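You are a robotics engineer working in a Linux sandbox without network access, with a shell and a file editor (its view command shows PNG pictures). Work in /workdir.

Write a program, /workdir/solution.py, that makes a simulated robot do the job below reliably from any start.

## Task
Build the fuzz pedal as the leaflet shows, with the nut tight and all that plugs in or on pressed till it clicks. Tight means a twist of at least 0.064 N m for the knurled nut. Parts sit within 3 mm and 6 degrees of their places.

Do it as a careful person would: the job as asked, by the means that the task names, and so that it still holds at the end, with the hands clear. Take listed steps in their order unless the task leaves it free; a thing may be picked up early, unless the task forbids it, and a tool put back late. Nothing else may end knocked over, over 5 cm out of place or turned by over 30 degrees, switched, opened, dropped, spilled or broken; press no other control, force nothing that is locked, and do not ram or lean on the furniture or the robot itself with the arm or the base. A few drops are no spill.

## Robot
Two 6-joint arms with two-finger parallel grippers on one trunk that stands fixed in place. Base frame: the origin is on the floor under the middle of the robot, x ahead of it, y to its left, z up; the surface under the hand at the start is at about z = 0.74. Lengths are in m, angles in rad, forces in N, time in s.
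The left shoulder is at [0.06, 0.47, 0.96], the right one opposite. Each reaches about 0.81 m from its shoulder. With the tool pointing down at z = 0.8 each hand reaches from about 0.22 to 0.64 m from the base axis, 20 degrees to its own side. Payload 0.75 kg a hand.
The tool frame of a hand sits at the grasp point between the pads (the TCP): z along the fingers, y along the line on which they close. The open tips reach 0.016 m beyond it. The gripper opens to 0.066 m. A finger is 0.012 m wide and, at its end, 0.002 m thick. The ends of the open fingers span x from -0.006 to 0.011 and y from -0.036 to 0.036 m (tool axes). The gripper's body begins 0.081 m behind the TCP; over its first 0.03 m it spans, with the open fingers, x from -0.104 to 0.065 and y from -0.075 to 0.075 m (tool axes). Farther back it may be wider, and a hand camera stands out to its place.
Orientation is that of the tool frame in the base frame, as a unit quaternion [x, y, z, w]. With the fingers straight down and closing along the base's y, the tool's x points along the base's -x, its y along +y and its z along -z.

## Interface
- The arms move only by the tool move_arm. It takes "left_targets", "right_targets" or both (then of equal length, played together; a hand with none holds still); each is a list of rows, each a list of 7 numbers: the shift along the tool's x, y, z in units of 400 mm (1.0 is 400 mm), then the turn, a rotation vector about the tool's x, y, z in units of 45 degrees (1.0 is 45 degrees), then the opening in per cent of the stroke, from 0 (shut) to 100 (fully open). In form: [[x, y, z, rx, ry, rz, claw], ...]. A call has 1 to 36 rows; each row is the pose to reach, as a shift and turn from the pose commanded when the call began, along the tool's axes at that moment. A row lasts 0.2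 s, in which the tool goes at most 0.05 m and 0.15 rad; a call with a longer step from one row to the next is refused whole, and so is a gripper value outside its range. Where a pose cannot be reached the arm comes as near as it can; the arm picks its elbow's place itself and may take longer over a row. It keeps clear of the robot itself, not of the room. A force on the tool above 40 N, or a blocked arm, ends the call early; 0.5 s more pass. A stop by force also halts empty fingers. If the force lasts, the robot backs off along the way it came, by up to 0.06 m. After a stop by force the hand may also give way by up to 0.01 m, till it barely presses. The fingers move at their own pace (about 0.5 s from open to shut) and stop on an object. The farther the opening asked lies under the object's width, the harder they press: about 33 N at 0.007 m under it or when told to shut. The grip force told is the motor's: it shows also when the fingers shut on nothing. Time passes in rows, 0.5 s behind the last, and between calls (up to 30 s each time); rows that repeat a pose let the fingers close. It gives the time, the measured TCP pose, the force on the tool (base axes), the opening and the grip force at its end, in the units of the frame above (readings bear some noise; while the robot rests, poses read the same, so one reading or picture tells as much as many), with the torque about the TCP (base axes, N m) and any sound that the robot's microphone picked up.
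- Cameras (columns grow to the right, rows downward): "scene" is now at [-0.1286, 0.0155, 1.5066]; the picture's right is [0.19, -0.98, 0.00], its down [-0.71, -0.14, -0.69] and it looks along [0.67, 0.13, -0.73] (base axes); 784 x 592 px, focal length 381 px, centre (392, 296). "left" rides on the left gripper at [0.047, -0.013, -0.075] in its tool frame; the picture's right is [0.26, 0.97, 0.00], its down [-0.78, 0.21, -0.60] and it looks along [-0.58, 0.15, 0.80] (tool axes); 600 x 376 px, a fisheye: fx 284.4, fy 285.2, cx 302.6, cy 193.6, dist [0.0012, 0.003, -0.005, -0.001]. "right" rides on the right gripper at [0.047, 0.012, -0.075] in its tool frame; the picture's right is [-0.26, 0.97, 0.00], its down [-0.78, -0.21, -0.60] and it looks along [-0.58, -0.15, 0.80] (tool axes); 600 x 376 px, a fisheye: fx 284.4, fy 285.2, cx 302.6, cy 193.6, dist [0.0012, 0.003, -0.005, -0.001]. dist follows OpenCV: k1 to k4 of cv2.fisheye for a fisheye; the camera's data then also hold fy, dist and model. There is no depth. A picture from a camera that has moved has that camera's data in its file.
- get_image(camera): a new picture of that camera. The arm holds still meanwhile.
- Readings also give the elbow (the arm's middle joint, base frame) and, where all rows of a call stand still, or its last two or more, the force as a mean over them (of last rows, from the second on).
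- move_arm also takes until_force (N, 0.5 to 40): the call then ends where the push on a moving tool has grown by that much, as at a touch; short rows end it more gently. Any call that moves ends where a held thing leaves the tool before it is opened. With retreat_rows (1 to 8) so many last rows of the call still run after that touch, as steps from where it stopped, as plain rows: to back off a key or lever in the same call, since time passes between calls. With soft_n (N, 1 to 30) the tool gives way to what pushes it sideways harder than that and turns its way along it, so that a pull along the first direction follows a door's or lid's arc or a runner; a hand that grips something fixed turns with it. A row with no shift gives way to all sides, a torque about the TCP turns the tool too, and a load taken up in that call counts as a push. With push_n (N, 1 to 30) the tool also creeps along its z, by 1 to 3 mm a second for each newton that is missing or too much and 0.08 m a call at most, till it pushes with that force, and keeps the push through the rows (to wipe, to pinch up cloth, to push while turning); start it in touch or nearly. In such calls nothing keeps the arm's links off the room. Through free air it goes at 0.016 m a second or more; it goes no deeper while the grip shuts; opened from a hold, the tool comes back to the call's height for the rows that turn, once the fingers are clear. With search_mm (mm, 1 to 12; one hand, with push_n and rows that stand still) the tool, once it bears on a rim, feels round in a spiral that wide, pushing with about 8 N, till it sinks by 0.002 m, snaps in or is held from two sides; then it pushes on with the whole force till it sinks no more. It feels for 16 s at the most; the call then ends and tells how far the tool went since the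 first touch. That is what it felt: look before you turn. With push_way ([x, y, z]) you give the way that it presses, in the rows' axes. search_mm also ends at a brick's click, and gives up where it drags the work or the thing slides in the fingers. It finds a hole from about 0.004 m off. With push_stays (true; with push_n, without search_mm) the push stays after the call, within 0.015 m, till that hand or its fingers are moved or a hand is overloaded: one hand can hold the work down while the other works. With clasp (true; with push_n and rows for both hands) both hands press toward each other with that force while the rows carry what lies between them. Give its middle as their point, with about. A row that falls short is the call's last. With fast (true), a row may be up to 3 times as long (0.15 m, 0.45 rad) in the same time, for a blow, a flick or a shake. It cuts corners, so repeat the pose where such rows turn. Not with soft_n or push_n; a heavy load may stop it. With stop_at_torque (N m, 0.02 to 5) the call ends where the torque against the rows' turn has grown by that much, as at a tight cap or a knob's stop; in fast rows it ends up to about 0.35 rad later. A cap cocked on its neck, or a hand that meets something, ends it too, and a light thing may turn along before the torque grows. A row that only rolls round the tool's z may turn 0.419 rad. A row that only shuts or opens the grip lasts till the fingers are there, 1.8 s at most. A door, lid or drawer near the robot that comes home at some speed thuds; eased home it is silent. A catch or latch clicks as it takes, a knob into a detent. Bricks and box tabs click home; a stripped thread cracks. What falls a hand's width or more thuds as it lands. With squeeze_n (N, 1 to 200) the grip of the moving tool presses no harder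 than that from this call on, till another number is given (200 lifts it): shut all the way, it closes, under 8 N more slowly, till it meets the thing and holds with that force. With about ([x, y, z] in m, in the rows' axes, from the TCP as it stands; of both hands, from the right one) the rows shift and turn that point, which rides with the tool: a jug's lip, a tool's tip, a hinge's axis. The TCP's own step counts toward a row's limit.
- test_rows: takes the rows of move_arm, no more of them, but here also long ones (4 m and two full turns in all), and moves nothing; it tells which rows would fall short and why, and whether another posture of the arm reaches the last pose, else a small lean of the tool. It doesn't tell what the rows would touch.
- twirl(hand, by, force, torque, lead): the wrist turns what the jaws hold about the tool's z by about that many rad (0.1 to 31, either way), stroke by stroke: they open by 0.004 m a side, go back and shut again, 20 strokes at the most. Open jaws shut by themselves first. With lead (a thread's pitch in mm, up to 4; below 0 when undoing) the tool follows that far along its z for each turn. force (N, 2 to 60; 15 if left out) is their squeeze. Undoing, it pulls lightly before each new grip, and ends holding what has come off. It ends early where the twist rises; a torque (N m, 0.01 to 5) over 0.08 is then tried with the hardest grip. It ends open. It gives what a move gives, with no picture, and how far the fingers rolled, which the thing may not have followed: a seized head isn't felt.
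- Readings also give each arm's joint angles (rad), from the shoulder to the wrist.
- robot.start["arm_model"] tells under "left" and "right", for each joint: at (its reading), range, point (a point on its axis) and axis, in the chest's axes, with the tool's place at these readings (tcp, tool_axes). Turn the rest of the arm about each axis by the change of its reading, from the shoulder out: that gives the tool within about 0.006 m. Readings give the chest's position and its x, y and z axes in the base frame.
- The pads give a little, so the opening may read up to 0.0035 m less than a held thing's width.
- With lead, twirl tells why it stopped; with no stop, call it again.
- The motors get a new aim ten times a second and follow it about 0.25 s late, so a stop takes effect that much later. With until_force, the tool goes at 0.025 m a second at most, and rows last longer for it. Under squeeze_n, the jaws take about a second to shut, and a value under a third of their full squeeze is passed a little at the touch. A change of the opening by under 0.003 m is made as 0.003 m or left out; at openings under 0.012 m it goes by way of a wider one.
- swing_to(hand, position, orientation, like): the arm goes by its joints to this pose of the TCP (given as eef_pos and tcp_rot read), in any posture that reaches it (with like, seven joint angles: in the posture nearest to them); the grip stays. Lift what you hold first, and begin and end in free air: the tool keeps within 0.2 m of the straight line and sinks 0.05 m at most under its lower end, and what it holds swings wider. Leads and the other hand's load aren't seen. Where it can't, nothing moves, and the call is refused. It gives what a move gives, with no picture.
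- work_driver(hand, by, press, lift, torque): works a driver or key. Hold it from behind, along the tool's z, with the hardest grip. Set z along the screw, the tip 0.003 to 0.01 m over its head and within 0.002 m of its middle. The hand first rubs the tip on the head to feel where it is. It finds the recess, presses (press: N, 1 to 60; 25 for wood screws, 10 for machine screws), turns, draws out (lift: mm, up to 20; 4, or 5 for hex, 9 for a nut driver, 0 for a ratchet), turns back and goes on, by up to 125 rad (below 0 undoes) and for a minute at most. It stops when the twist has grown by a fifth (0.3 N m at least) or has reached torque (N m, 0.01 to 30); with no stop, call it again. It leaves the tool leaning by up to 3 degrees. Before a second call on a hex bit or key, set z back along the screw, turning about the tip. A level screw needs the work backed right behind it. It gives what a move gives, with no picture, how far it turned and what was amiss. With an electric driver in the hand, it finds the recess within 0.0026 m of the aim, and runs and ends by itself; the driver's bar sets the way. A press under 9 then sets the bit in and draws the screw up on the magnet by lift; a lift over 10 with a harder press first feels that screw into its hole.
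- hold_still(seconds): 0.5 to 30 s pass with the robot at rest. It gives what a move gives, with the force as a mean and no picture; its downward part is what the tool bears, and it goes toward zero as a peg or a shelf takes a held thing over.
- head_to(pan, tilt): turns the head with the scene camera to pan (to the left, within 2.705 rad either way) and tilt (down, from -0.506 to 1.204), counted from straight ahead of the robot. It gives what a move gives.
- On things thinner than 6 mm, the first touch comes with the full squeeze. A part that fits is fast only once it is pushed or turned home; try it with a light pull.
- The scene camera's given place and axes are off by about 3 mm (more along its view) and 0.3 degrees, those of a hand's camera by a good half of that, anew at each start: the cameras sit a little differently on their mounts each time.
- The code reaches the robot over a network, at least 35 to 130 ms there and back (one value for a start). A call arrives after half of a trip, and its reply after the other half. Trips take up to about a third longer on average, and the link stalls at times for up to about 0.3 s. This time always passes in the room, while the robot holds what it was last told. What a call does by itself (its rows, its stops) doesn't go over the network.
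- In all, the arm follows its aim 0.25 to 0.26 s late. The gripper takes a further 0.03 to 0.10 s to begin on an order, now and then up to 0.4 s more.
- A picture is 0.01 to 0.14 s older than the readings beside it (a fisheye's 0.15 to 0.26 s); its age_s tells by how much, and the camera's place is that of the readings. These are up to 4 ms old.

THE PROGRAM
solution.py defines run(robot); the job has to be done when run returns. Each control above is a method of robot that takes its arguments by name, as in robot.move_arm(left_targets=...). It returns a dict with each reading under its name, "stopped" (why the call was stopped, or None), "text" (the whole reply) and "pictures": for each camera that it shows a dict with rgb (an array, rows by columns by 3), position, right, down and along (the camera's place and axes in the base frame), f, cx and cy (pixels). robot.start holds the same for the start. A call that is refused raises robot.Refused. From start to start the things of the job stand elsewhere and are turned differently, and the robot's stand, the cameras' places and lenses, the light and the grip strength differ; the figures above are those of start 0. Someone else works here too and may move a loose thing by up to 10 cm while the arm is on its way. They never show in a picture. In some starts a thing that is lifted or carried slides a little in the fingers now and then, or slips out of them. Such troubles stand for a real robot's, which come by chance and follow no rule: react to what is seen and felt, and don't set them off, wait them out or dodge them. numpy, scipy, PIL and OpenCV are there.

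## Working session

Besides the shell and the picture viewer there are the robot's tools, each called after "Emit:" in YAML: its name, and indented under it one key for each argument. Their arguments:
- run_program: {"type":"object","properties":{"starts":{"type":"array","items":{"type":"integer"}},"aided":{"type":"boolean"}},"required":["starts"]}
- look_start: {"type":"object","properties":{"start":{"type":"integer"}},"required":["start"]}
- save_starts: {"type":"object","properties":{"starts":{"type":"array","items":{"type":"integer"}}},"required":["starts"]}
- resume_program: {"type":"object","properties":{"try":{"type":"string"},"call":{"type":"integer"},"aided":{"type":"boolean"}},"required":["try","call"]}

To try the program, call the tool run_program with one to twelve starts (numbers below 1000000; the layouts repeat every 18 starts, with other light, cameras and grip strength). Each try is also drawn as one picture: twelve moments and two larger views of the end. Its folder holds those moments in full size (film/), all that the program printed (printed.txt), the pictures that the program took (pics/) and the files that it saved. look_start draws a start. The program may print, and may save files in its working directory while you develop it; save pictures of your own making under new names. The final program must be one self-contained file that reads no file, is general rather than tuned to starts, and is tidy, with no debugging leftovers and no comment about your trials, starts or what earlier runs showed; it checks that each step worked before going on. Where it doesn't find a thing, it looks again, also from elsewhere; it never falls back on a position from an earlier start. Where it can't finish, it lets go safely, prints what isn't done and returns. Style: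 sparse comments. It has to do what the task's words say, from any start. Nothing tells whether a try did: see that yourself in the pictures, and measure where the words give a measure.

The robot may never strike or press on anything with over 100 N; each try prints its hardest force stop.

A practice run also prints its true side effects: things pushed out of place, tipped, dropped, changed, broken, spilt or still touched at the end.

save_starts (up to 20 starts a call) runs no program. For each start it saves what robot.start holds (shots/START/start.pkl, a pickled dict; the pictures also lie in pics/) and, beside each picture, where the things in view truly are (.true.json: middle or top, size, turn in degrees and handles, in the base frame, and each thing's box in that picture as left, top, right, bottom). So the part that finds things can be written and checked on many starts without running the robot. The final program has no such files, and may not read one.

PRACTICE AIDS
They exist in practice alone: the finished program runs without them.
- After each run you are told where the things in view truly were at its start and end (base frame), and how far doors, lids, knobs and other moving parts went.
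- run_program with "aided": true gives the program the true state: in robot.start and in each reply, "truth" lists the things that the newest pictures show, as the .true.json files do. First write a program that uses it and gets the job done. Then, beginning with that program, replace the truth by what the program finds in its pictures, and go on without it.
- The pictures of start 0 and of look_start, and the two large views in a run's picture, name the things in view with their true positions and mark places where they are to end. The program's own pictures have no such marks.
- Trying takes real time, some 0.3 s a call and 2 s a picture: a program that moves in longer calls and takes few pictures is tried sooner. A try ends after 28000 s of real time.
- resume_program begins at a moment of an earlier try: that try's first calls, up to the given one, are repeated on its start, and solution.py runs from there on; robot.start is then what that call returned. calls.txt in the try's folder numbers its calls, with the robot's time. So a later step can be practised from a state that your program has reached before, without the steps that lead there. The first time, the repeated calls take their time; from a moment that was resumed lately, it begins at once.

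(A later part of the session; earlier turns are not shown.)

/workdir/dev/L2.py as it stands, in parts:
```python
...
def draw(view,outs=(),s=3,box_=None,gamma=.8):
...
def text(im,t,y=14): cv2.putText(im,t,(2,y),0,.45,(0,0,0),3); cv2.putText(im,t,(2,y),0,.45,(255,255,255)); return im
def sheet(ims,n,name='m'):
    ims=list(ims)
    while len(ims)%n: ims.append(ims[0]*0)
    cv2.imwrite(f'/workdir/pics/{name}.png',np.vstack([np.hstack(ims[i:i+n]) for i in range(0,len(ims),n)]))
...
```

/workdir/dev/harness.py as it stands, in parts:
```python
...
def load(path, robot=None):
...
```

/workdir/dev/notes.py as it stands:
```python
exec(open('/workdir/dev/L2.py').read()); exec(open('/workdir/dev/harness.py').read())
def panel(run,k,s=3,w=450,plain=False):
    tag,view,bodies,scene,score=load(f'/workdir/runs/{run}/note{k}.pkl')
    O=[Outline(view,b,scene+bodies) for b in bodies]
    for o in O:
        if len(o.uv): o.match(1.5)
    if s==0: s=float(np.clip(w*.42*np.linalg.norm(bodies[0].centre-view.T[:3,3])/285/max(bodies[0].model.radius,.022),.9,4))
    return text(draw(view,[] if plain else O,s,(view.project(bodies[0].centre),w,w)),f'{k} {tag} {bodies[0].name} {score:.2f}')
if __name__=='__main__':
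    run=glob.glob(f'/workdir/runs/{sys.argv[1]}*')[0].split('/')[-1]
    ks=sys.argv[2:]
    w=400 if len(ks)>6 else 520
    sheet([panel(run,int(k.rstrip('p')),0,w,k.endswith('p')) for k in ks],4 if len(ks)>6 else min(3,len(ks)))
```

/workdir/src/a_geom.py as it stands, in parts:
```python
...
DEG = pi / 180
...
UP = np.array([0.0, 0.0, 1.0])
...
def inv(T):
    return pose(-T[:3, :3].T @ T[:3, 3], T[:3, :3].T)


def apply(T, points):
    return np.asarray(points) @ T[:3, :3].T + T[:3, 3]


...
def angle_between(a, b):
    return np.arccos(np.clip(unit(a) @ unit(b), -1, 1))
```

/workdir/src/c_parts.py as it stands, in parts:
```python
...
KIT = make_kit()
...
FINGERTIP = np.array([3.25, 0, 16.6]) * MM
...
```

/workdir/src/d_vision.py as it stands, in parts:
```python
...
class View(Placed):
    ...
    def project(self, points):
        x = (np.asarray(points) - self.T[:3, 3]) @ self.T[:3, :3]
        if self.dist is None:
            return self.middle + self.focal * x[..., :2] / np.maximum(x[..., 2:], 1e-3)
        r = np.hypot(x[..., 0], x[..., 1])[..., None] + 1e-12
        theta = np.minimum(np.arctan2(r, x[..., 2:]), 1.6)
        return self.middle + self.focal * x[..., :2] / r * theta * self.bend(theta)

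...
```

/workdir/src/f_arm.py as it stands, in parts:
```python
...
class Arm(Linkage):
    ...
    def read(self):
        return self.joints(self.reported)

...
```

```bash
cd /workdir && grep -vE "^  note|     pedal|^take|^gap|let go" runs/033*/printed.txt | cut -c1-150
```

```text
===== battery
AGAIN [1.19 0.93 7.3 ]
AGAIN [1.54 2.31 8.07]
ENTER [ 0.45 -0.21  6.93] [1.73 0.93 4.78] [-0.6 -0.7  7.4]
PRESS 8 [1.73 0.94 4.48] [ 2.8  3.6 11.5]
PRESS 14 [-0.37 -0.38 -0.2 ] [ 2.8  3.6 11.4]
   [104 move_arm] heard: snap
PRESS 20 [-0.09 -0.05 -2.28] [ 4.3  3.6 19.7]
== checkpoint 108 battery t=195.2 real=18
===== board
ENTER [-0.28 -0.48  7.45] [ 0.35 -0.95  1.94] [-0.8  0.3  6. ]
PRESS 8 [ 0.35 -0.74  1.85] [-2.4  3.4 11.1]
PRESS 14 [ 0.23 -0.59  1.52] [ 2.6 -3.6 17.1]
   [127 move_arm] heard: snap
PRESS 20 [ 0.04 -0.56  1.02] [ 2.6 -4.5 23.3]
== checkpoint 131 board t=231.5 real=34
===== transistor 1
put [ 0.08 -1.81  1.2 ] [-5.7  3.7  3.1]
   [156 move_arm] left hand out of reach, approached as far as the arm can: row 1 (row 1: joint 2 at its end (1 is at the shoulder); short by 0.008 m 
fitting the transistor 1: a pose was out of reach
put [-1.04  0.89 -1.57] [ 6.  -3.3 -2. ]
ENTER [0.17 0.96 4.58] [0.17 0.3  2.29] [1.3 0.7 6.7]
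PRESS 8 [0.34 0.67 1.5 ] [ 3.7 -5.9 13. ]
PRESS 14 [0.21 0.84 1.01] [-3.   0.2 18.1]
   [182 move_arm] heard: snap
PRESS 20 [ 0.21  2.02 -0.03] [-1.4 -1.5 22.2]
== checkpoint 186 transistor 1 t=303.7 real=66
===== transistor 2
fitting the transistor 2: the transistor 2 needs another grasp
put [-1.42 -1.24 -3.6 ] [-5.8  4.9  7.7]
put [-8.56  2.42 -8.7 ] [ 0.1  1.  10.7]
fitting the transistor 2: the transistor 2 is not where it was
put [-0.4   1.6  -4.15] [-4.4  4.7  8.3]
AGAIN [ 1.71 -1.91  5.98]
ENTER [0.36 0.16 5.1 ] [ 0.33 -0.62  2.9 ] [-1.5  4.1  6.1]
PRESS 8 [ 0.44 -0.47  2.65] [ 0.4 -0.6 10.7]
   [256 move_arm] heard: snap
PRESS 14 [ 0.39 -0.1   1.23] [-0.7 -2.  16.3]
== checkpoint 260 transistor 2 t=420.4 real=115
===== black jack
AGAIN [-1.38  1.08  9.21]
AGAIN [ 0.81 -1.57  9.09]
AGAIN [ 0.16  1.44 13.98]
ENTER [ 1.63  0.02 14.5 ] [ 1.5   0.94 13.58] [-1.9 -5.1 24.5]
PRESS 8 [ 1.33  0.86 13.56] [-1.8 -3.6 18.1]
   [302 move_arm] right hand out of reach, approached as far as the arm can: row 4 (row 4: joint 2 at its end (1 is at the shoulder); short by 0.003 m
fitting the black jack: a pose was out of reach
put [-3.64 -8.24 -2.46] [-0.8  1.9  8.8]
fitting the black jack: the black jack is not where it was
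fitting the black jack: the pedal is not where it was
put [-3.15 -2.17 -4.47] [ 8.1  4.9 -1.8]
put [ 0.47 -0.22  0.38] [-4.3 -1.2  3.1]
ENTER [-0.03 -0.57  5.54] [0.26 0.06 1.03] [-1.3 -1.6  6.1]
PRESS 8 [0.38 0.09 0.62] [ 0.   0.8 13.2]
   [366 move_arm] heard: snap
PRESS 14 [ 0.03  0.09 -0.76] [ 0.1  3.  15. ]
== checkpoint 370 black jack t=602.3 real=187
===== white jack
put [-3.25 -0.38 -0.18] [-2.8  4.2  3.5]
AGAIN [-1.36 -0.42  4.6 ]
ENTER [-0.52  0.07  4.75] [0.07 0.94 2.56] [-1.3 -2.7  7.9]
PRESS 8 [-0.17  0.52  1.55] [-0.5 -0.6 11.4]
   [409 move_arm] heard: snap
PRESS 14 [-0.11  0.31  0.88] [ 2.1  3.  14.9]
== checkpoint 413 white jack t=671.2 real=210
===== blue pot
put [-0.87 -0.39 -0.01] [-2.2  4.8  6.3]
AGAIN [-0.98  1.7   5.04]
ENTER [-0.24 -0.27  5.29] [0.04 1.04 1.19] [-2.6 -4.2  3.4]
PRESS 8 [-0.21  1.07  0.76] [ 1.6  1.  10.5]
   [451 move_arm] heard: snap
PRESS 14 [-0.1   0.77 -0.4 ] [ 3.3  2.1 14.7]
== checkpoint 455 blue pot t=731.0 real=232
===== yellow pot
put [0.14 1.35 0.18] [-1.8  2.8  3.3]
ENTER [-0.72 -0.71  4.6 ] [0.4  0.1  1.22] [-4.2 -2.5  4.1]
PRESS 8 [0.2  0.2  0.62] [ 1.4  2.6 14.1]
   [486 move_arm] heard: snap
PRESS 14 [-0.15  0.2  -0.3 ] [-1.5 -0.9 17.2]
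== checkpoint 490 yellow pot t=790.7 real=253
===== red pot
put [-0.61  0.6  -0.22] [0.2 0.1 2.5]
ENTER [-0.79 -0.31  4.36] [-0.14  0.87  0.05] [-0.9  0.1  3.5]
   [520 move_arm] heard: snap
PRESS 8 [-0.51  0.81 -1.27] [-1.2  1.6 11. ]
   [523 move_arm] heard: pop
   [524 move_arm] heard: snap
== checkpoint 525 red pot t=848.4 real=275
===== switch
put [ 0.24 -0.76  0.22] [-2.7 -1.7  6. ]
ENTER [ 0.26 -0.33  6.51] [0.8  0.08 1.17] [-1.5 -2.7  3.1]
PRESS 8 [ 0.8  -0.02  0.77] [-1.4 -1.3  9.5]
   [555 move_arm] heard: snap
PRESS 14 [ 0.63  0.23 -0.55] [ 0.2  1.4 14.8]
== checkpoint 559 switch t=906.4 real=299
===== cover
STUCK no hand can take the cover
```

View /workdir/runs/033_start14/film.png

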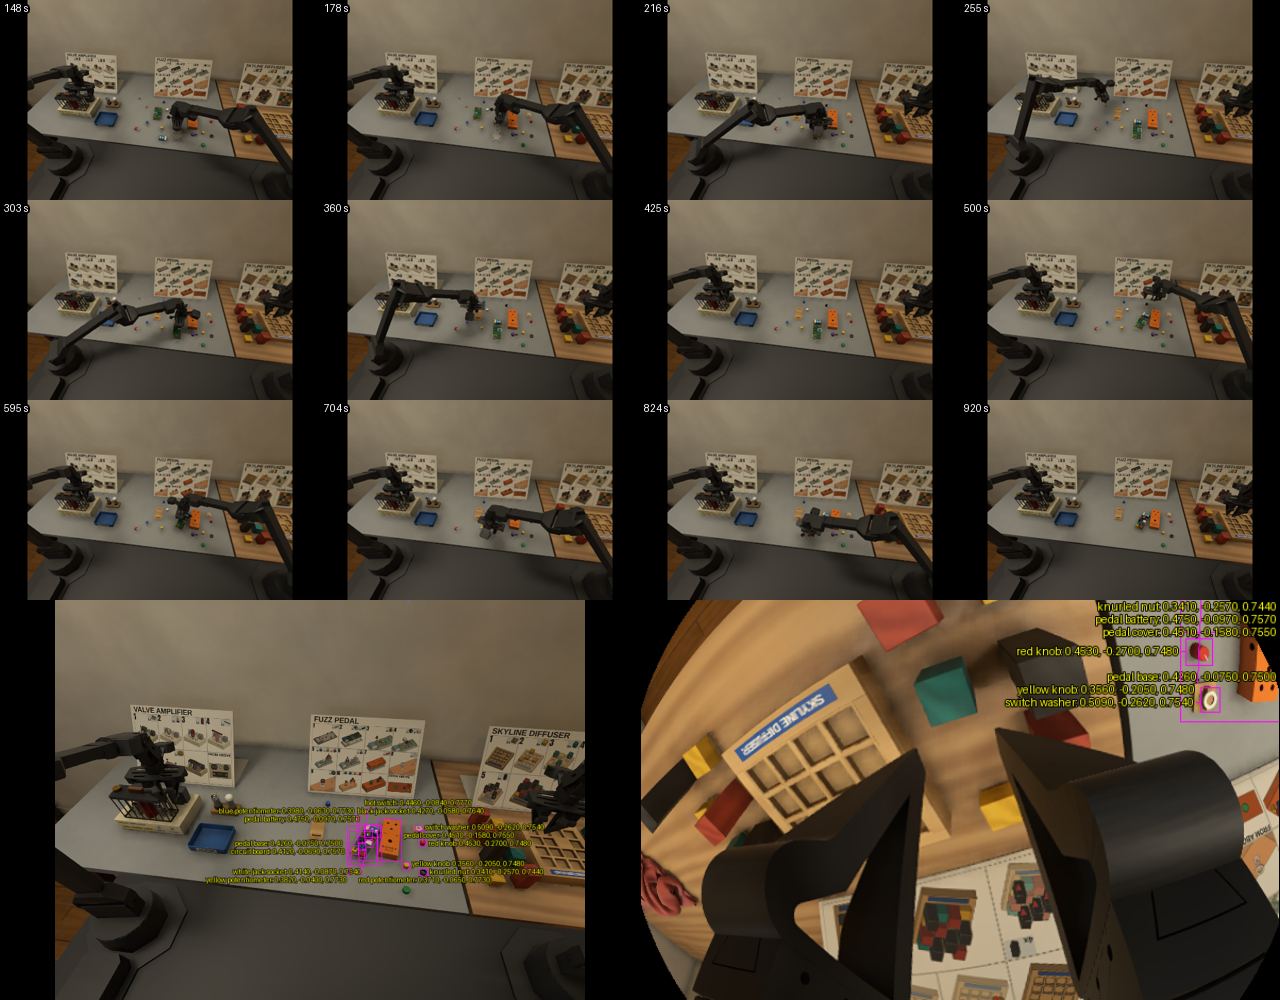

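```bash
cd /workdir && awk '/===== transistor 1/,/checkpoint 370/' runs/033*/printed.txt | grep -vE "^gap|let go|PRESS" | cut -c1-175
```

```text
===== transistor 1
  note 14 locate transistor 1 score 0.63 d [ 0.38 -1.98 -0.12] [-0.11  0.1   0.72]
take transistor 1 miss [-0.71 -0.68  1.01]
  note 15 inspect 1 transistor 1 score 0.69 d [-0.71 -0.14  0.21] [-0.14  4.55  0.99]
  note 16 inspect 1 transistor 1 score 0.70 d [ 0.12  0.07 -0.35] [-0.14  0.62 -0.75]
put [ 0.08 -1.81  1.2 ] [-5.7  3.7  3.1]
  note 17 locate transistor 1 score 0.69 d [-2.02 -0.93 -0.06] [-0.37 -0.34 -0.52]
take transistor 1 miss [0.32 0.19 0.46]
  note 18 inspect 1 transistor 1 score 0.66 d [-0.61 -0.02  0.66] [-0.42 -7.37 -1.27]
  note 19 sight transistor 1 score 0.48 d [ 0.14 -0.22 -0.06] [-0.1  -0.17  0.59]
     pedal 0.64 [-0.01  0.31  0.73  0.28  0.56  0.06] load on pedal [ 0.59  5.31  7.69 -0.22 -0.55 -0.96]
  note 20 sight transistor 1 score 0.55 d [ 0.08  0.12 -0.31] [-0.13 -2.38 -0.46]
     pedal 0.63 [-0.15 -0.38  0.33 -0.23 -0.22  0.08] load on pedal [ 2.68 -3.29 13.76 -0.06  2.14  0.51]
   [156 move_arm] left hand out of reach, approached as far as the arm can: row 1 (row 1: joint 2 at its end (1 is at the shoulder); short by 0.008 m and 0.017 rad)
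fitting the transistor 1: a pose was out of reach
  note 21 inspect 1 transistor 1 score 0.64 d [ 0.07 -0.17 -0.57] [-1.28  0.48  0.99]
put [-1.04  0.89 -1.57] [ 6.  -3.3 -2. ]
  note 22 locate transistor 1 score 0.70 d [-0.14  0.06 -0.06] [-0.28 -0.28  1.92]
take transistor 1 miss [1.21 0.73 0.14]
  note 23 inspect 1 transistor 1 score 0.67 d [-1.06  0.19  0.05] [-1.38 -8.12  1.24]
  note 24 sight transistor 1 score 0.55 d [-0.66 -0.31  0.1 ] [ 0.46 -0.04 -4.89]
     pedal 0.63 [-1.02  0.17  0.16 -0.37 -0.11  0.11] load on pedal [27.29  6.51  5.24  3.64 -5.81  5.47]
  note 25 sight transistor 1 score 0.56 d [ 1.76  0.02 -0.49] [ 0.18  5.79 -0.81]
     pedal 0.62 [-0.09 -1.19 -0.18  0.61  0.48 -0.28] load on pedal [-0.92  9.21  5.83  0.06 -5.16  0.4 ]
ENTER [0.17 0.96 4.58] [0.17 0.3  2.29] [1.3 0.7 6.7]
   [182 move_arm] heard: snap
  note 26 sight transistor 1 score 0.48 d [-1.65  0.1   0.12] [ 1.68 -3.67 -2.49]
     pedal 0.62 [ 0.19  0.47  0.04  0.04 -0.2   0.32] load on pedal [ 0.2  -0.12  0.18  0.32  0.74 -0.4 ]
== checkpoint 186 transistor 1 t=303.7 real=66
===== transistor 2
  note 27 locate transistor 2 score 0.68 d [ 0.54 -0.75 -0.07] [-0.45 -0.05  1.88]
fitting the transistor 2: the transistor 2 needs another grasp
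  note 28 locate transistor 2 score 0.66 d [-0.09  0.52 -0.13] [-0.36  0.47 -0.27]
take transistor 2 miss [-1.81  3.33 -2.41]
  note 29 inspect 1 transistor 2 score 0.72 d [-0.75  0.36  0.7 ] [-2.73 -3.38  1.2 ]
  note 30 inspect 1 transistor 2 score 0.60 d [-0.21 -0.03  0.97] [-1.19 -0.19  0.09]
put [-1.42 -1.24 -3.6 ] [-5.8  4.9  7.7]
  note 31 locate transistor 2 score 0.62 d [0.91 1.21 0.04] [-0.27  0.02 -1.28]
take transistor 2 miss [-2.13  1.16 -2.9 ]
  note 32 inspect 1 transistor 2 score 0.53 d [-0.56  0.25  0.02] [-0.26  1.44 -2.24]
  note 33 inspect 1 transistor 2 score 0.60 d [ 0.58 -0.08  0.37] [-0.27 -5.12  0.25]
put [-8.56  2.42 -8.7 ] [ 0.1  1.  10.7]
  note 34 locate transistor 2 score 0.11 d [-2.05 -7.17 -0.01] [-0.14  0.   -1.95]
fitting the transistor 2: the transistor 2 is not where it was
  note 35 search transistor 2 score 0.67 d [-6.89  9.81  4.85] [0. 0. 0.]
  note 36 search transistor 2 score 0.64 d [-6.92  9.81  4.88] [0. 0. 0.]
  note 37 locate transistor 2 score 0.59 d [ 0.59 -1.68 -0.12] [ 0.33 -0.21  0.27]
take transistor 2 miss [-2.07 -0.42  0.15]
  note 38 inspect 1 transistor 2 score 0.63 d [-0.42 -0.04  0.16] [-0.11  2.2   0.29]
  note 39 inspect 1 transistor 2 score 0.69 d [ 0.33 -0.14 -0.31] [ 0.52  0.88 -0.05]
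put [-0.4   1.6  -4.15] [-4.4  4.7  8.3]
  note 40 locate transistor 2 score 0.61 d [ 0.03  1.49 -0.01] [ 0.19  0.14 13.66]
take transistor 2 miss [ 0.6  -0.86  1.26]
  note 41 inspect 1 transistor 2 score 0.61 d [ 0.79 -0.06  0.04] [ 0.4  -0.59 -6.81]
  note 42 sight transistor 2 score 0.60 d [-0.02  0.04 -0.07] [1.48 0.2  0.23]
     pedal 0.61 [-0.04  0.19 -0.3  -0.23  0.28  0.09] load on pedal [-1.11  3.96 17.7  -1.36 -0.27 -0.04]
  note 43 sight transistor 2 score 0.55 d [-0.15 -0.01  0.26] [ 0.17 -1.75 -1.06]
     pedal 0.64 [-0.38  0.27  0.21 -0.02  0.05 -0.04] load on pedal [ 1.77 -1.16 11.4   0.2  -2.07  1.63]
AGAIN [ 1.71 -1.91  5.98]
  note 44 sight transistor 2 score 0.47 d [ 0.04 -0.15  0.02] [-0.23  2.11 -0.14]
     pedal 0.62 [ 0.06 -0.01 -0.38  0.14  0.1  -0.04] load on pedal [-1.69 -2.06 23.32 -0.1   2.74  0.25]
  note 45 sight transistor 2 score 0.65 d [ 0.11  0.05 -0.25] [-0.26  0.05  0.31]
     pedal 0.63 [ 0.29 -0.21 -0.14 -0.   -0.16  0.11] load on pedal [ 2.76  1.43  8.21  0.61 -0.58 -0.48]
ENTER [0.36 0.16 5.1 ] [ 0.33 -0.62  2.9 ] [-1.5  4.1  6.1]
   [256 move_arm] heard: snap
  note 46 sight transistor 2 score 0.49 d [0.11 0.23 0.04] [ 0.36 -1.51 -0.57]
     pedal 0.61 [-0.17  0.2   0.23 -0.06 -0.01 -0.38] load on pedal [-0.13 -0.27  1.09 -2.41 -2.56 -1.09]
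== checkpoint 260 transistor 2 t=420.4 real=115
===== black jack
  note 47 locate black jack score 0.58 d [-0.66  1.54  0.02] [-0.25  0.39 -0.19]
take black jack miss [-1.07 -0.17 -0.51]
  note 48 inspect 1 black jack score 0.63 d [ 1.36  0.14 -5.28] [ 3.01 -7.37  1.52]
  note 49 sight black jack score 0.36 d [ 0.57 -0.45  0.63] [-0.69  5.2   0.21]
     pedal 0.6 [ 1.73  1.45  1.15  0.86 -0.73  0.38] load on pedal [ 7.52 -4.48 46.31 -0.43  2.97 -0.94]
  note 50 sight black jack score 0.40 d [-0.67  0.17  0.04] [ 0.7  -3.03  0.63]
     pedal 0.61 [-1.18 -1.54 -0.13 -0.2   0.15 -0.09] load on pedal [ 0.98  1.88  9.02 -0.41 -2.62 -0.16]
AGAIN [-1.38  1.08  9.21]
  note 51 sight black jack score 0.28 d [ 2.17  0.73 -1.24] [2.14 2.42 0.38]
     pedal 0.36 [-1.03 -2.07  0.27  0.66  0.28  0.72] load on pedal [-3.59  0.82  9.28 -1.78  3.85 -0.33]
  note 52 sight black jack score 0.47 d [ 1.68  0.09 -1.74] [ 0.15  4.97 -0.25]
     pedal 0.6 [-0.06 -1.02 -0.12 -0.65 -0.2   0.94] load on pedal [-3.12  0.13 11.14  0.39  4.86 -0.14]
AGAIN [ 0.81 -1.57  9.09]
  note 53 sight black jack score 0.36 d [ 0.43 -0.03 -0.66] [-0.04  0.96  1.93]
     pedal 0.6 [ 0.51  2.03  0.21 -0.14 -0.11 -1.25] load on pedal [-1.73 -0.16 15.42 -0.28  0.96 -0.49]
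  note 54 sight black jack score 0.42 d [ 0.02  0.02 -0.5 ] [ 0.04 -1.17 -0.28]
     pedal 0.59 [ 0.22  0.24 -0.26 -0.04 -0.    0.11] load on pedal [ 0.91 -0.24 14.08 -0.19 -1.36  0.27]
AGAIN [ 0.16  1.44 13.98]
ENTER [ 1.63  0.02 14.5 ] [ 1.5   0.94 13.58] [-1.9 -5.1 24.5]
  note 55 sight black jack score 0.40 d [-1.05 -0.06  0.11] [ 0.1  -3.91 -1.1 ]
     pedal 0.59 [-0.31  0.47 -0.19  0.11 -0.04 -0.01] load on pedal [ 1.4  -1.65 13.51  0.02 -4.25  0.39]
  note 56 sight black jack score 0.40 d [-1.29 -0.24  0.37] [-0.64 -4.09 -0.89]
     pedal 0.59 [ 0.23 -0.14  0.   -0.11 -0.08  0.04] load on pedal [ 4.73 -0.04 15.78  1.19 -8.58  1.  ]
  note 57 sight black jack score 0.43 d [-0.7   0.02  0.47] [-0.02 -1.39 -0.42]
     pedal 0.6 [-0.15 -0.11  0.09 -0.02  0.27  0.08] load on pedal [ 3.95  0.13 13.07 -0.45 -2.28  0.53]
   [302 move_arm] right hand out of reach, approached as far as the arm can: row 4 (row 4: joint 2 at its end (1 is at the shoulder); short by 0.003 m and 0.017 rad)
fitting the black jack: a pose was out of reach
  note 58 inspect 1 black jack score 0.57 d [-3.39 -0.41  1.84] [-0.66 -3.99 -2.35]
put [-3.64 -8.24 -2.46] [-0.8  1.9  8.8]
  note 59 locate black jack score 0.06 d [-0.77  0.96  0.  ] [ 0.03 -0.02  3.39]
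fitting the black jack: the black jack is not where it was
  note 60 search black jack score 0.64 d [ 10.63 -10.79   7.37] [0. 0. 0.]
  note 61 search black jack score 0.72 d [ 10.76 -10.56   7.35] [0. 0. 0.]
  note 62 locate black jack score 0.60 d [-0.11 -0.25 -0.05] [-0.33  0.37 -0.08]
take black jack miss [1.4  1.91 4.35]
  note 63 inspect 1 black jack score 0.70 d [ 1.49 -0.18 -0.08] [ 1.67 -0.66  0.34]
  note 64 sight black jack score 0.30 d [ 0.04 -0.18 -0.43] [ 0.53 -0.92  0.2 ]
     pedal 0.04 [-0.15 -0.03  1.09 -0.02 -1.58  0.4 ] load on pedal [ 0.45 -0.7  17.23  1.11 -0.92 -0.74]
fitting the black jack: the pedal is not where it was
  note 65 inspect 1 black jack score 0.61 d [ 0.71  0.35 -2.68] [ 1.35 -3.94 -0.19]
put [-3.15 -2.17 -4.47] [ 8.1  4.9 -1.8]
  note 66 search base score 0.66 d [ 71.1  -33.36  15.51] [0. 0. 0.]
  note 67 search base score 0.69 d [ 70.87 -31.68  14.81] [0. 0. 0.]
  note 68 locate black jack score 0.33 d [-1.   -0.62 -0.08] [0.08 0.34 1.28]
take black jack miss [0.84 0.55 0.18]
  note 69 inspect 1 black jack score 0.38 d [ 0.59 -0.04  0.92] [ 0.96  1.96 -0.02]
  note 70 inspect 1 black jack score 0.56 d [-0.26  0.02  0.14] [-0.26 -0.48 -0.32]
put [ 0.47 -0.22  0.38] [-4.3 -1.2  3.1]
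  note 71 locate black jack score 0.62 d [ 0.74 -0.39 -0.13] [-0.91  0.02 -1.05]
take black jack miss [-0.04 -0.23 -0.7 ]
  note 72 inspect 1 black jack score 0.42 d [-0.87 -0.26  1.7 ] [-0.41 -0.7   0.01]
  note 73 sight black jack score 0.57 d [0.08 0.1  0.02] [-0.15  0.15 -0.  ]
     pedal 0.59 [-0.17 -0.19  0.22  0.03 -0.08  0.16] load on pedal [-2.94  1.34 13.15  0.2   0.98 -0.15]
  note 74 sight black jack score 0.56 d [ 0.11 -0.41 -0.17] [1.23 0.21 0.94]
     pedal 0.61 [ 0.17 -0.44 -0.27 -0.11  0.04 -0.15] load on pedal [ 0.85  0.03 13.03 -1.16  0.02 -0.9 ]
ENTER [-0.03 -0.57  5.54] [0.26 0.06 1.03] [-1.3 -1.6  6.1]
   [366 move_arm] heard: snap
  note 75 sight black jack score 0.47 d [-0.04 -0.35 -0.25] [ 0.84 -0.76  0.09]
     pedal 0.58 [-0.43 -0.08 -0.    0.05  0.02  0.58] load on pedal [ 0.34 -0.92 -0.31 -1.09 -0.74 -0.31]
== checkpoint 370 black jack t=602.3 real=187
```

```bash
cd /workdir && cat > dev/q.py <<'EOF'
exec(open('/workdir/dev/L2.py').read()); exec(open('/workdir/dev/harness.py').read())
run=glob.glob(f'/workdir/runs/{sys.argv[1]}*')[0]
for k in sys.argv[2:]:
    tag,view,bodies,scene,score=load(f'{run}/note{k}.pkl')
    tool=view.T@inv(view.arm.mount)
    print(k,tag,bodies[0].name,view.arm.hand,view.read,'tip',apply(tool,FINGERTIP)*1e3,'tilt',round(angle_between(tool[:3,2],-UP)/DEG),'x',tool[:3,0],'up',round(bodies[0].T[2,2],2))
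EOF
python3 dev/q.py 033 14 16 19 20 24 25 28 30 31 33 37 39 42 47 48 49 50 54 58 63 65 70; python3 dev/notes.py 033 30 33 33p 34p 48 49 54 58
```

```text
14 locate transistor 1 left [ 0.41  0.6   1.73  0.88  0.35 -1.17] tip [533.52 188.5  787.41] tilt 36 x [-0.52  0.62 -0.58] up -0.06
16 inspect 1 transistor 1 left [ 0.74  0.91  1.27 -0.72  1.07 -1.24] tip [535.31 196.46 754.62] tilt 38 x [0.6  0.52 0.61] up 0.96
19 sight transistor 1 left [ 0.99  1.21  0.44  0.13  1.43 -0.62] tip [371.48 -60.78 770.3 ] tilt 6 x [ 0.04  0.99 -0.11] up 1.0
20 sight transistor 1 left [ 0.97  1.21  0.41  0.13  1.45 -0.61] tip [379.81 -59.05 776.46] tilt 7 x [ 0.02  0.99 -0.12] up 1.0
24 sight transistor 1 left [ 0.97  1.22  0.42  0.13  1.55 -0.57] tip [369.63 -35.19 768.75] tilt 5 x [-0.02  1.   -0.02] up 0.99
25 sight transistor 1 left [ 0.99  1.23  0.39  0.15  1.45 -0.66] tip [366.08 -65.95 769.04] tilt 7 x [ 0.08  0.99 -0.12] up 1.0
28 locate transistor 2 left [ 0.54  1.06  0.83 -0.58  1.33  1.74] tip [608.23 260.98 777.54] tilt 35 x [-0.45 -0.69 -0.57] up -0.07
30 inspect 1 transistor 2 left [ 0.49  0.88  1.25  0.65  1.19 -1.9 ] tip [446.01 122.52 760.02] tilt 31 x [ 0.44  0.73 -0.52] up -0.07
31 locate transistor 2 left [ 0.86  0.86  1.13 -0.3   1.3  -1.14] tip [442.99 118.34 782.3 ] tilt 21 x [0.51 0.79 0.35] up -0.06
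33 inspect 1 transistor 2 left [ 1.01  0.76  1.87 -1.72  0.82  2.49] tip [444.4  116.79 758.45] tilt 58 x [-0.53  0.06 -0.85] up 0.98
37 locate transistor 2 left [ 0.45  0.65  1.73  1.17  0.73 -1.95] tip [447.59 128.12 780.39] tilt 41 x [-0.01  0.75 -0.66] up -0.05
39 inspect 1 transistor 2 left [0.48 0.85 1.35 0.73 1.07 1.18] tip [442.37 117.64 755.16] tilt 33 x [-0.41 -0.73  0.54] up 0.96
42 sight transistor 2 left [0.91 0.86 1.11 0.26 1.   2.27] tip [371.96 -25.79 779.62] tilt 14 x [-0.12 -0.96  0.25] up 1.0
47 locate black jack right [0.56 1.04 0.76 0.16 1.11 2.58] tip [ 575.06 -109.66  778.72] tilt 14 x [0.44 0.87 0.23] up 1.0
48 inspect 1 black jack right [0.57 1.06 0.76 0.17 1.09 2.59] tip [ 575.62 -107.27  768.62] tilt 14 x [0.45 0.86 0.24] up 0.99
49 sight black jack right [ 1.04  1.19  0.39 -0.08  1.83 -0.53] tip [353.42 -20.59 807.16] tilt 18 x [ 0.01 -0.95  0.31] up 1.0
50 sight black jack right [ 1.03  1.08  0.73 -0.05  1.57 -0.54] tip [346.09 -28.92 769.86] tilt 16 x [ 0.03 -0.96  0.27] up 1.0
54 sight black jack right [ 1.    1.02  0.84  0.03  1.46 -0.61] tip [348.06 -26.62 769.99] tilt 11 x [ 0.07 -0.98  0.17] up 1.0
58 inspect 1 black jack right [0.58 0.99 1.01 0.2  0.81 2.52] tip [ 564.33 -100.36  744.79] tilt 19 x [0.39 0.86 0.32] up 0.99
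63 inspect 1 black jack right [0.54 1.16 0.57 0.18 1.2  2.48] tip [ 589.57 -111.12  767.46] tilt 13 x [0.36 0.9  0.23] up 1.0
65 inspect 1 black jack right [0.55 1.09 0.76 0.18 1.04 2.45] tip [ 584.7  -114.51  751.44] tilt 15 x [0.34 0.9  0.25] up 1.0
70 inspect 1 black jack right [0.43 0.77 1.46 0.39 1.22 0.67] tip [ 415.55 -225.5   756.84] tilt 26 x [-0.83  0.34  0.43] up 1.0
```

View /workdir/pics/m.png

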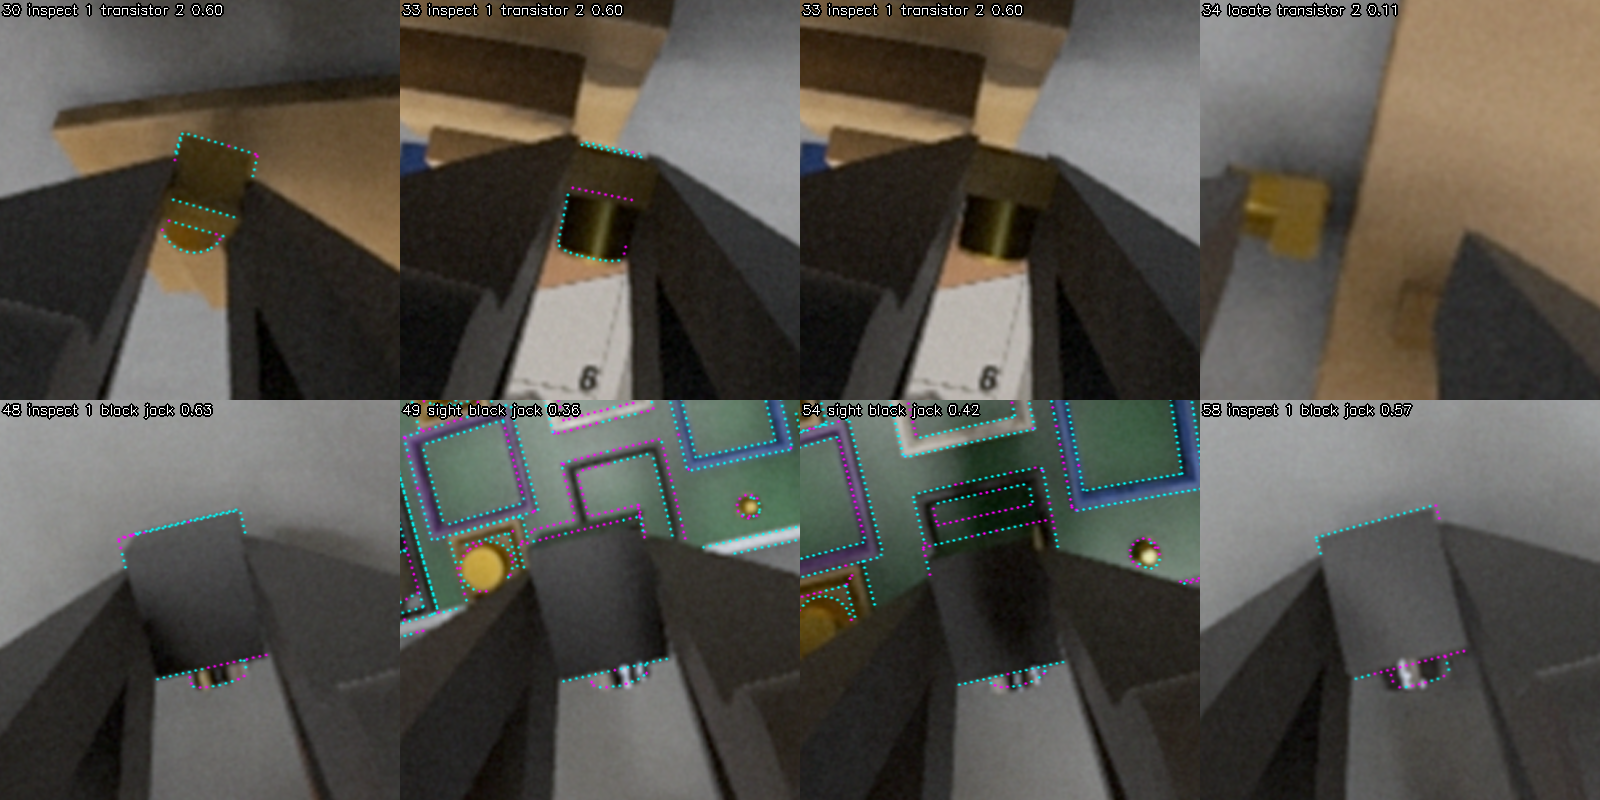

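```bash
cd /workdir && cat > /tmp/a.py <<'EOF'
exec(open('/workdir/dev/L2.py').read()); exec(open('/workdir/dev/harness.py').read())
j=load('/workdir/runs/033_start14/ck186.pkl'); print(list(j.bench.bodies))
j=load('/workdir/runs/024_start14/ck59.pkl'); print(list(j.bench.bodies), j.bench.bodies['board'].T[:3,3], j.bench.bodies['board'].model is KIT['board'].model)
ims=[]
for k in (47,48,63,69,72,73):
    tag,view,bodies,scene,score=load(f'/workdir/runs/033_start14/note{k}.pkl')
    b=bodies[0]; c=view.project(b.centre)
    ims.append(text(draw(view,[],5,(c,520,520),gamma=.5),str(k)))
    tool=view.T@inv(view.arm.mount); print(k,(inv(tool)@b.T)[:3,3]*1e3,(inv(tool)@b.T)[:3,2])
sheet(ims,3)
EOF
python3 /tmp/a.py
```

```text
['switch', 'cover', 'washer', 'nut', 'cap', 'transistor 2', 'white jack', 'black jack', 'blue pot', 'blue knob', 'yellow pot', 'yellow knob', 'red pot', 'red knob', 'washer stand', 'base']
['base', 'battery', 'board', 'switch', 'cover', 'washer', 'nut', 'cap', 'transistor 1', 'transistor 2', 'white jack', 'black jack', 'blue pot', 'blue knob', 'yellow pot', 'yellow knob', 'red pot', 'red knob', 'washer stand'] [0.48 0.1  0.75] True
47 [-4.64 -1.83 55.6 ] [ 0.23  0.   -0.97]
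48 [ 1.66  0.14 19.25] [ 0.35  0.06 -0.93]
63 [ 4.87 -0.18 20.72] [ 0.25  0.03 -0.97]
69 [ 1.07 -0.04 21.43] [ 0.44  0.01 -0.9 ]
72 [ 3.47 -0.26 26.24] [-0.11 -0.01 -0.99]
73 [ 3.56 -0.16 26.26] [-0.11 -0.01 -0.99]
```

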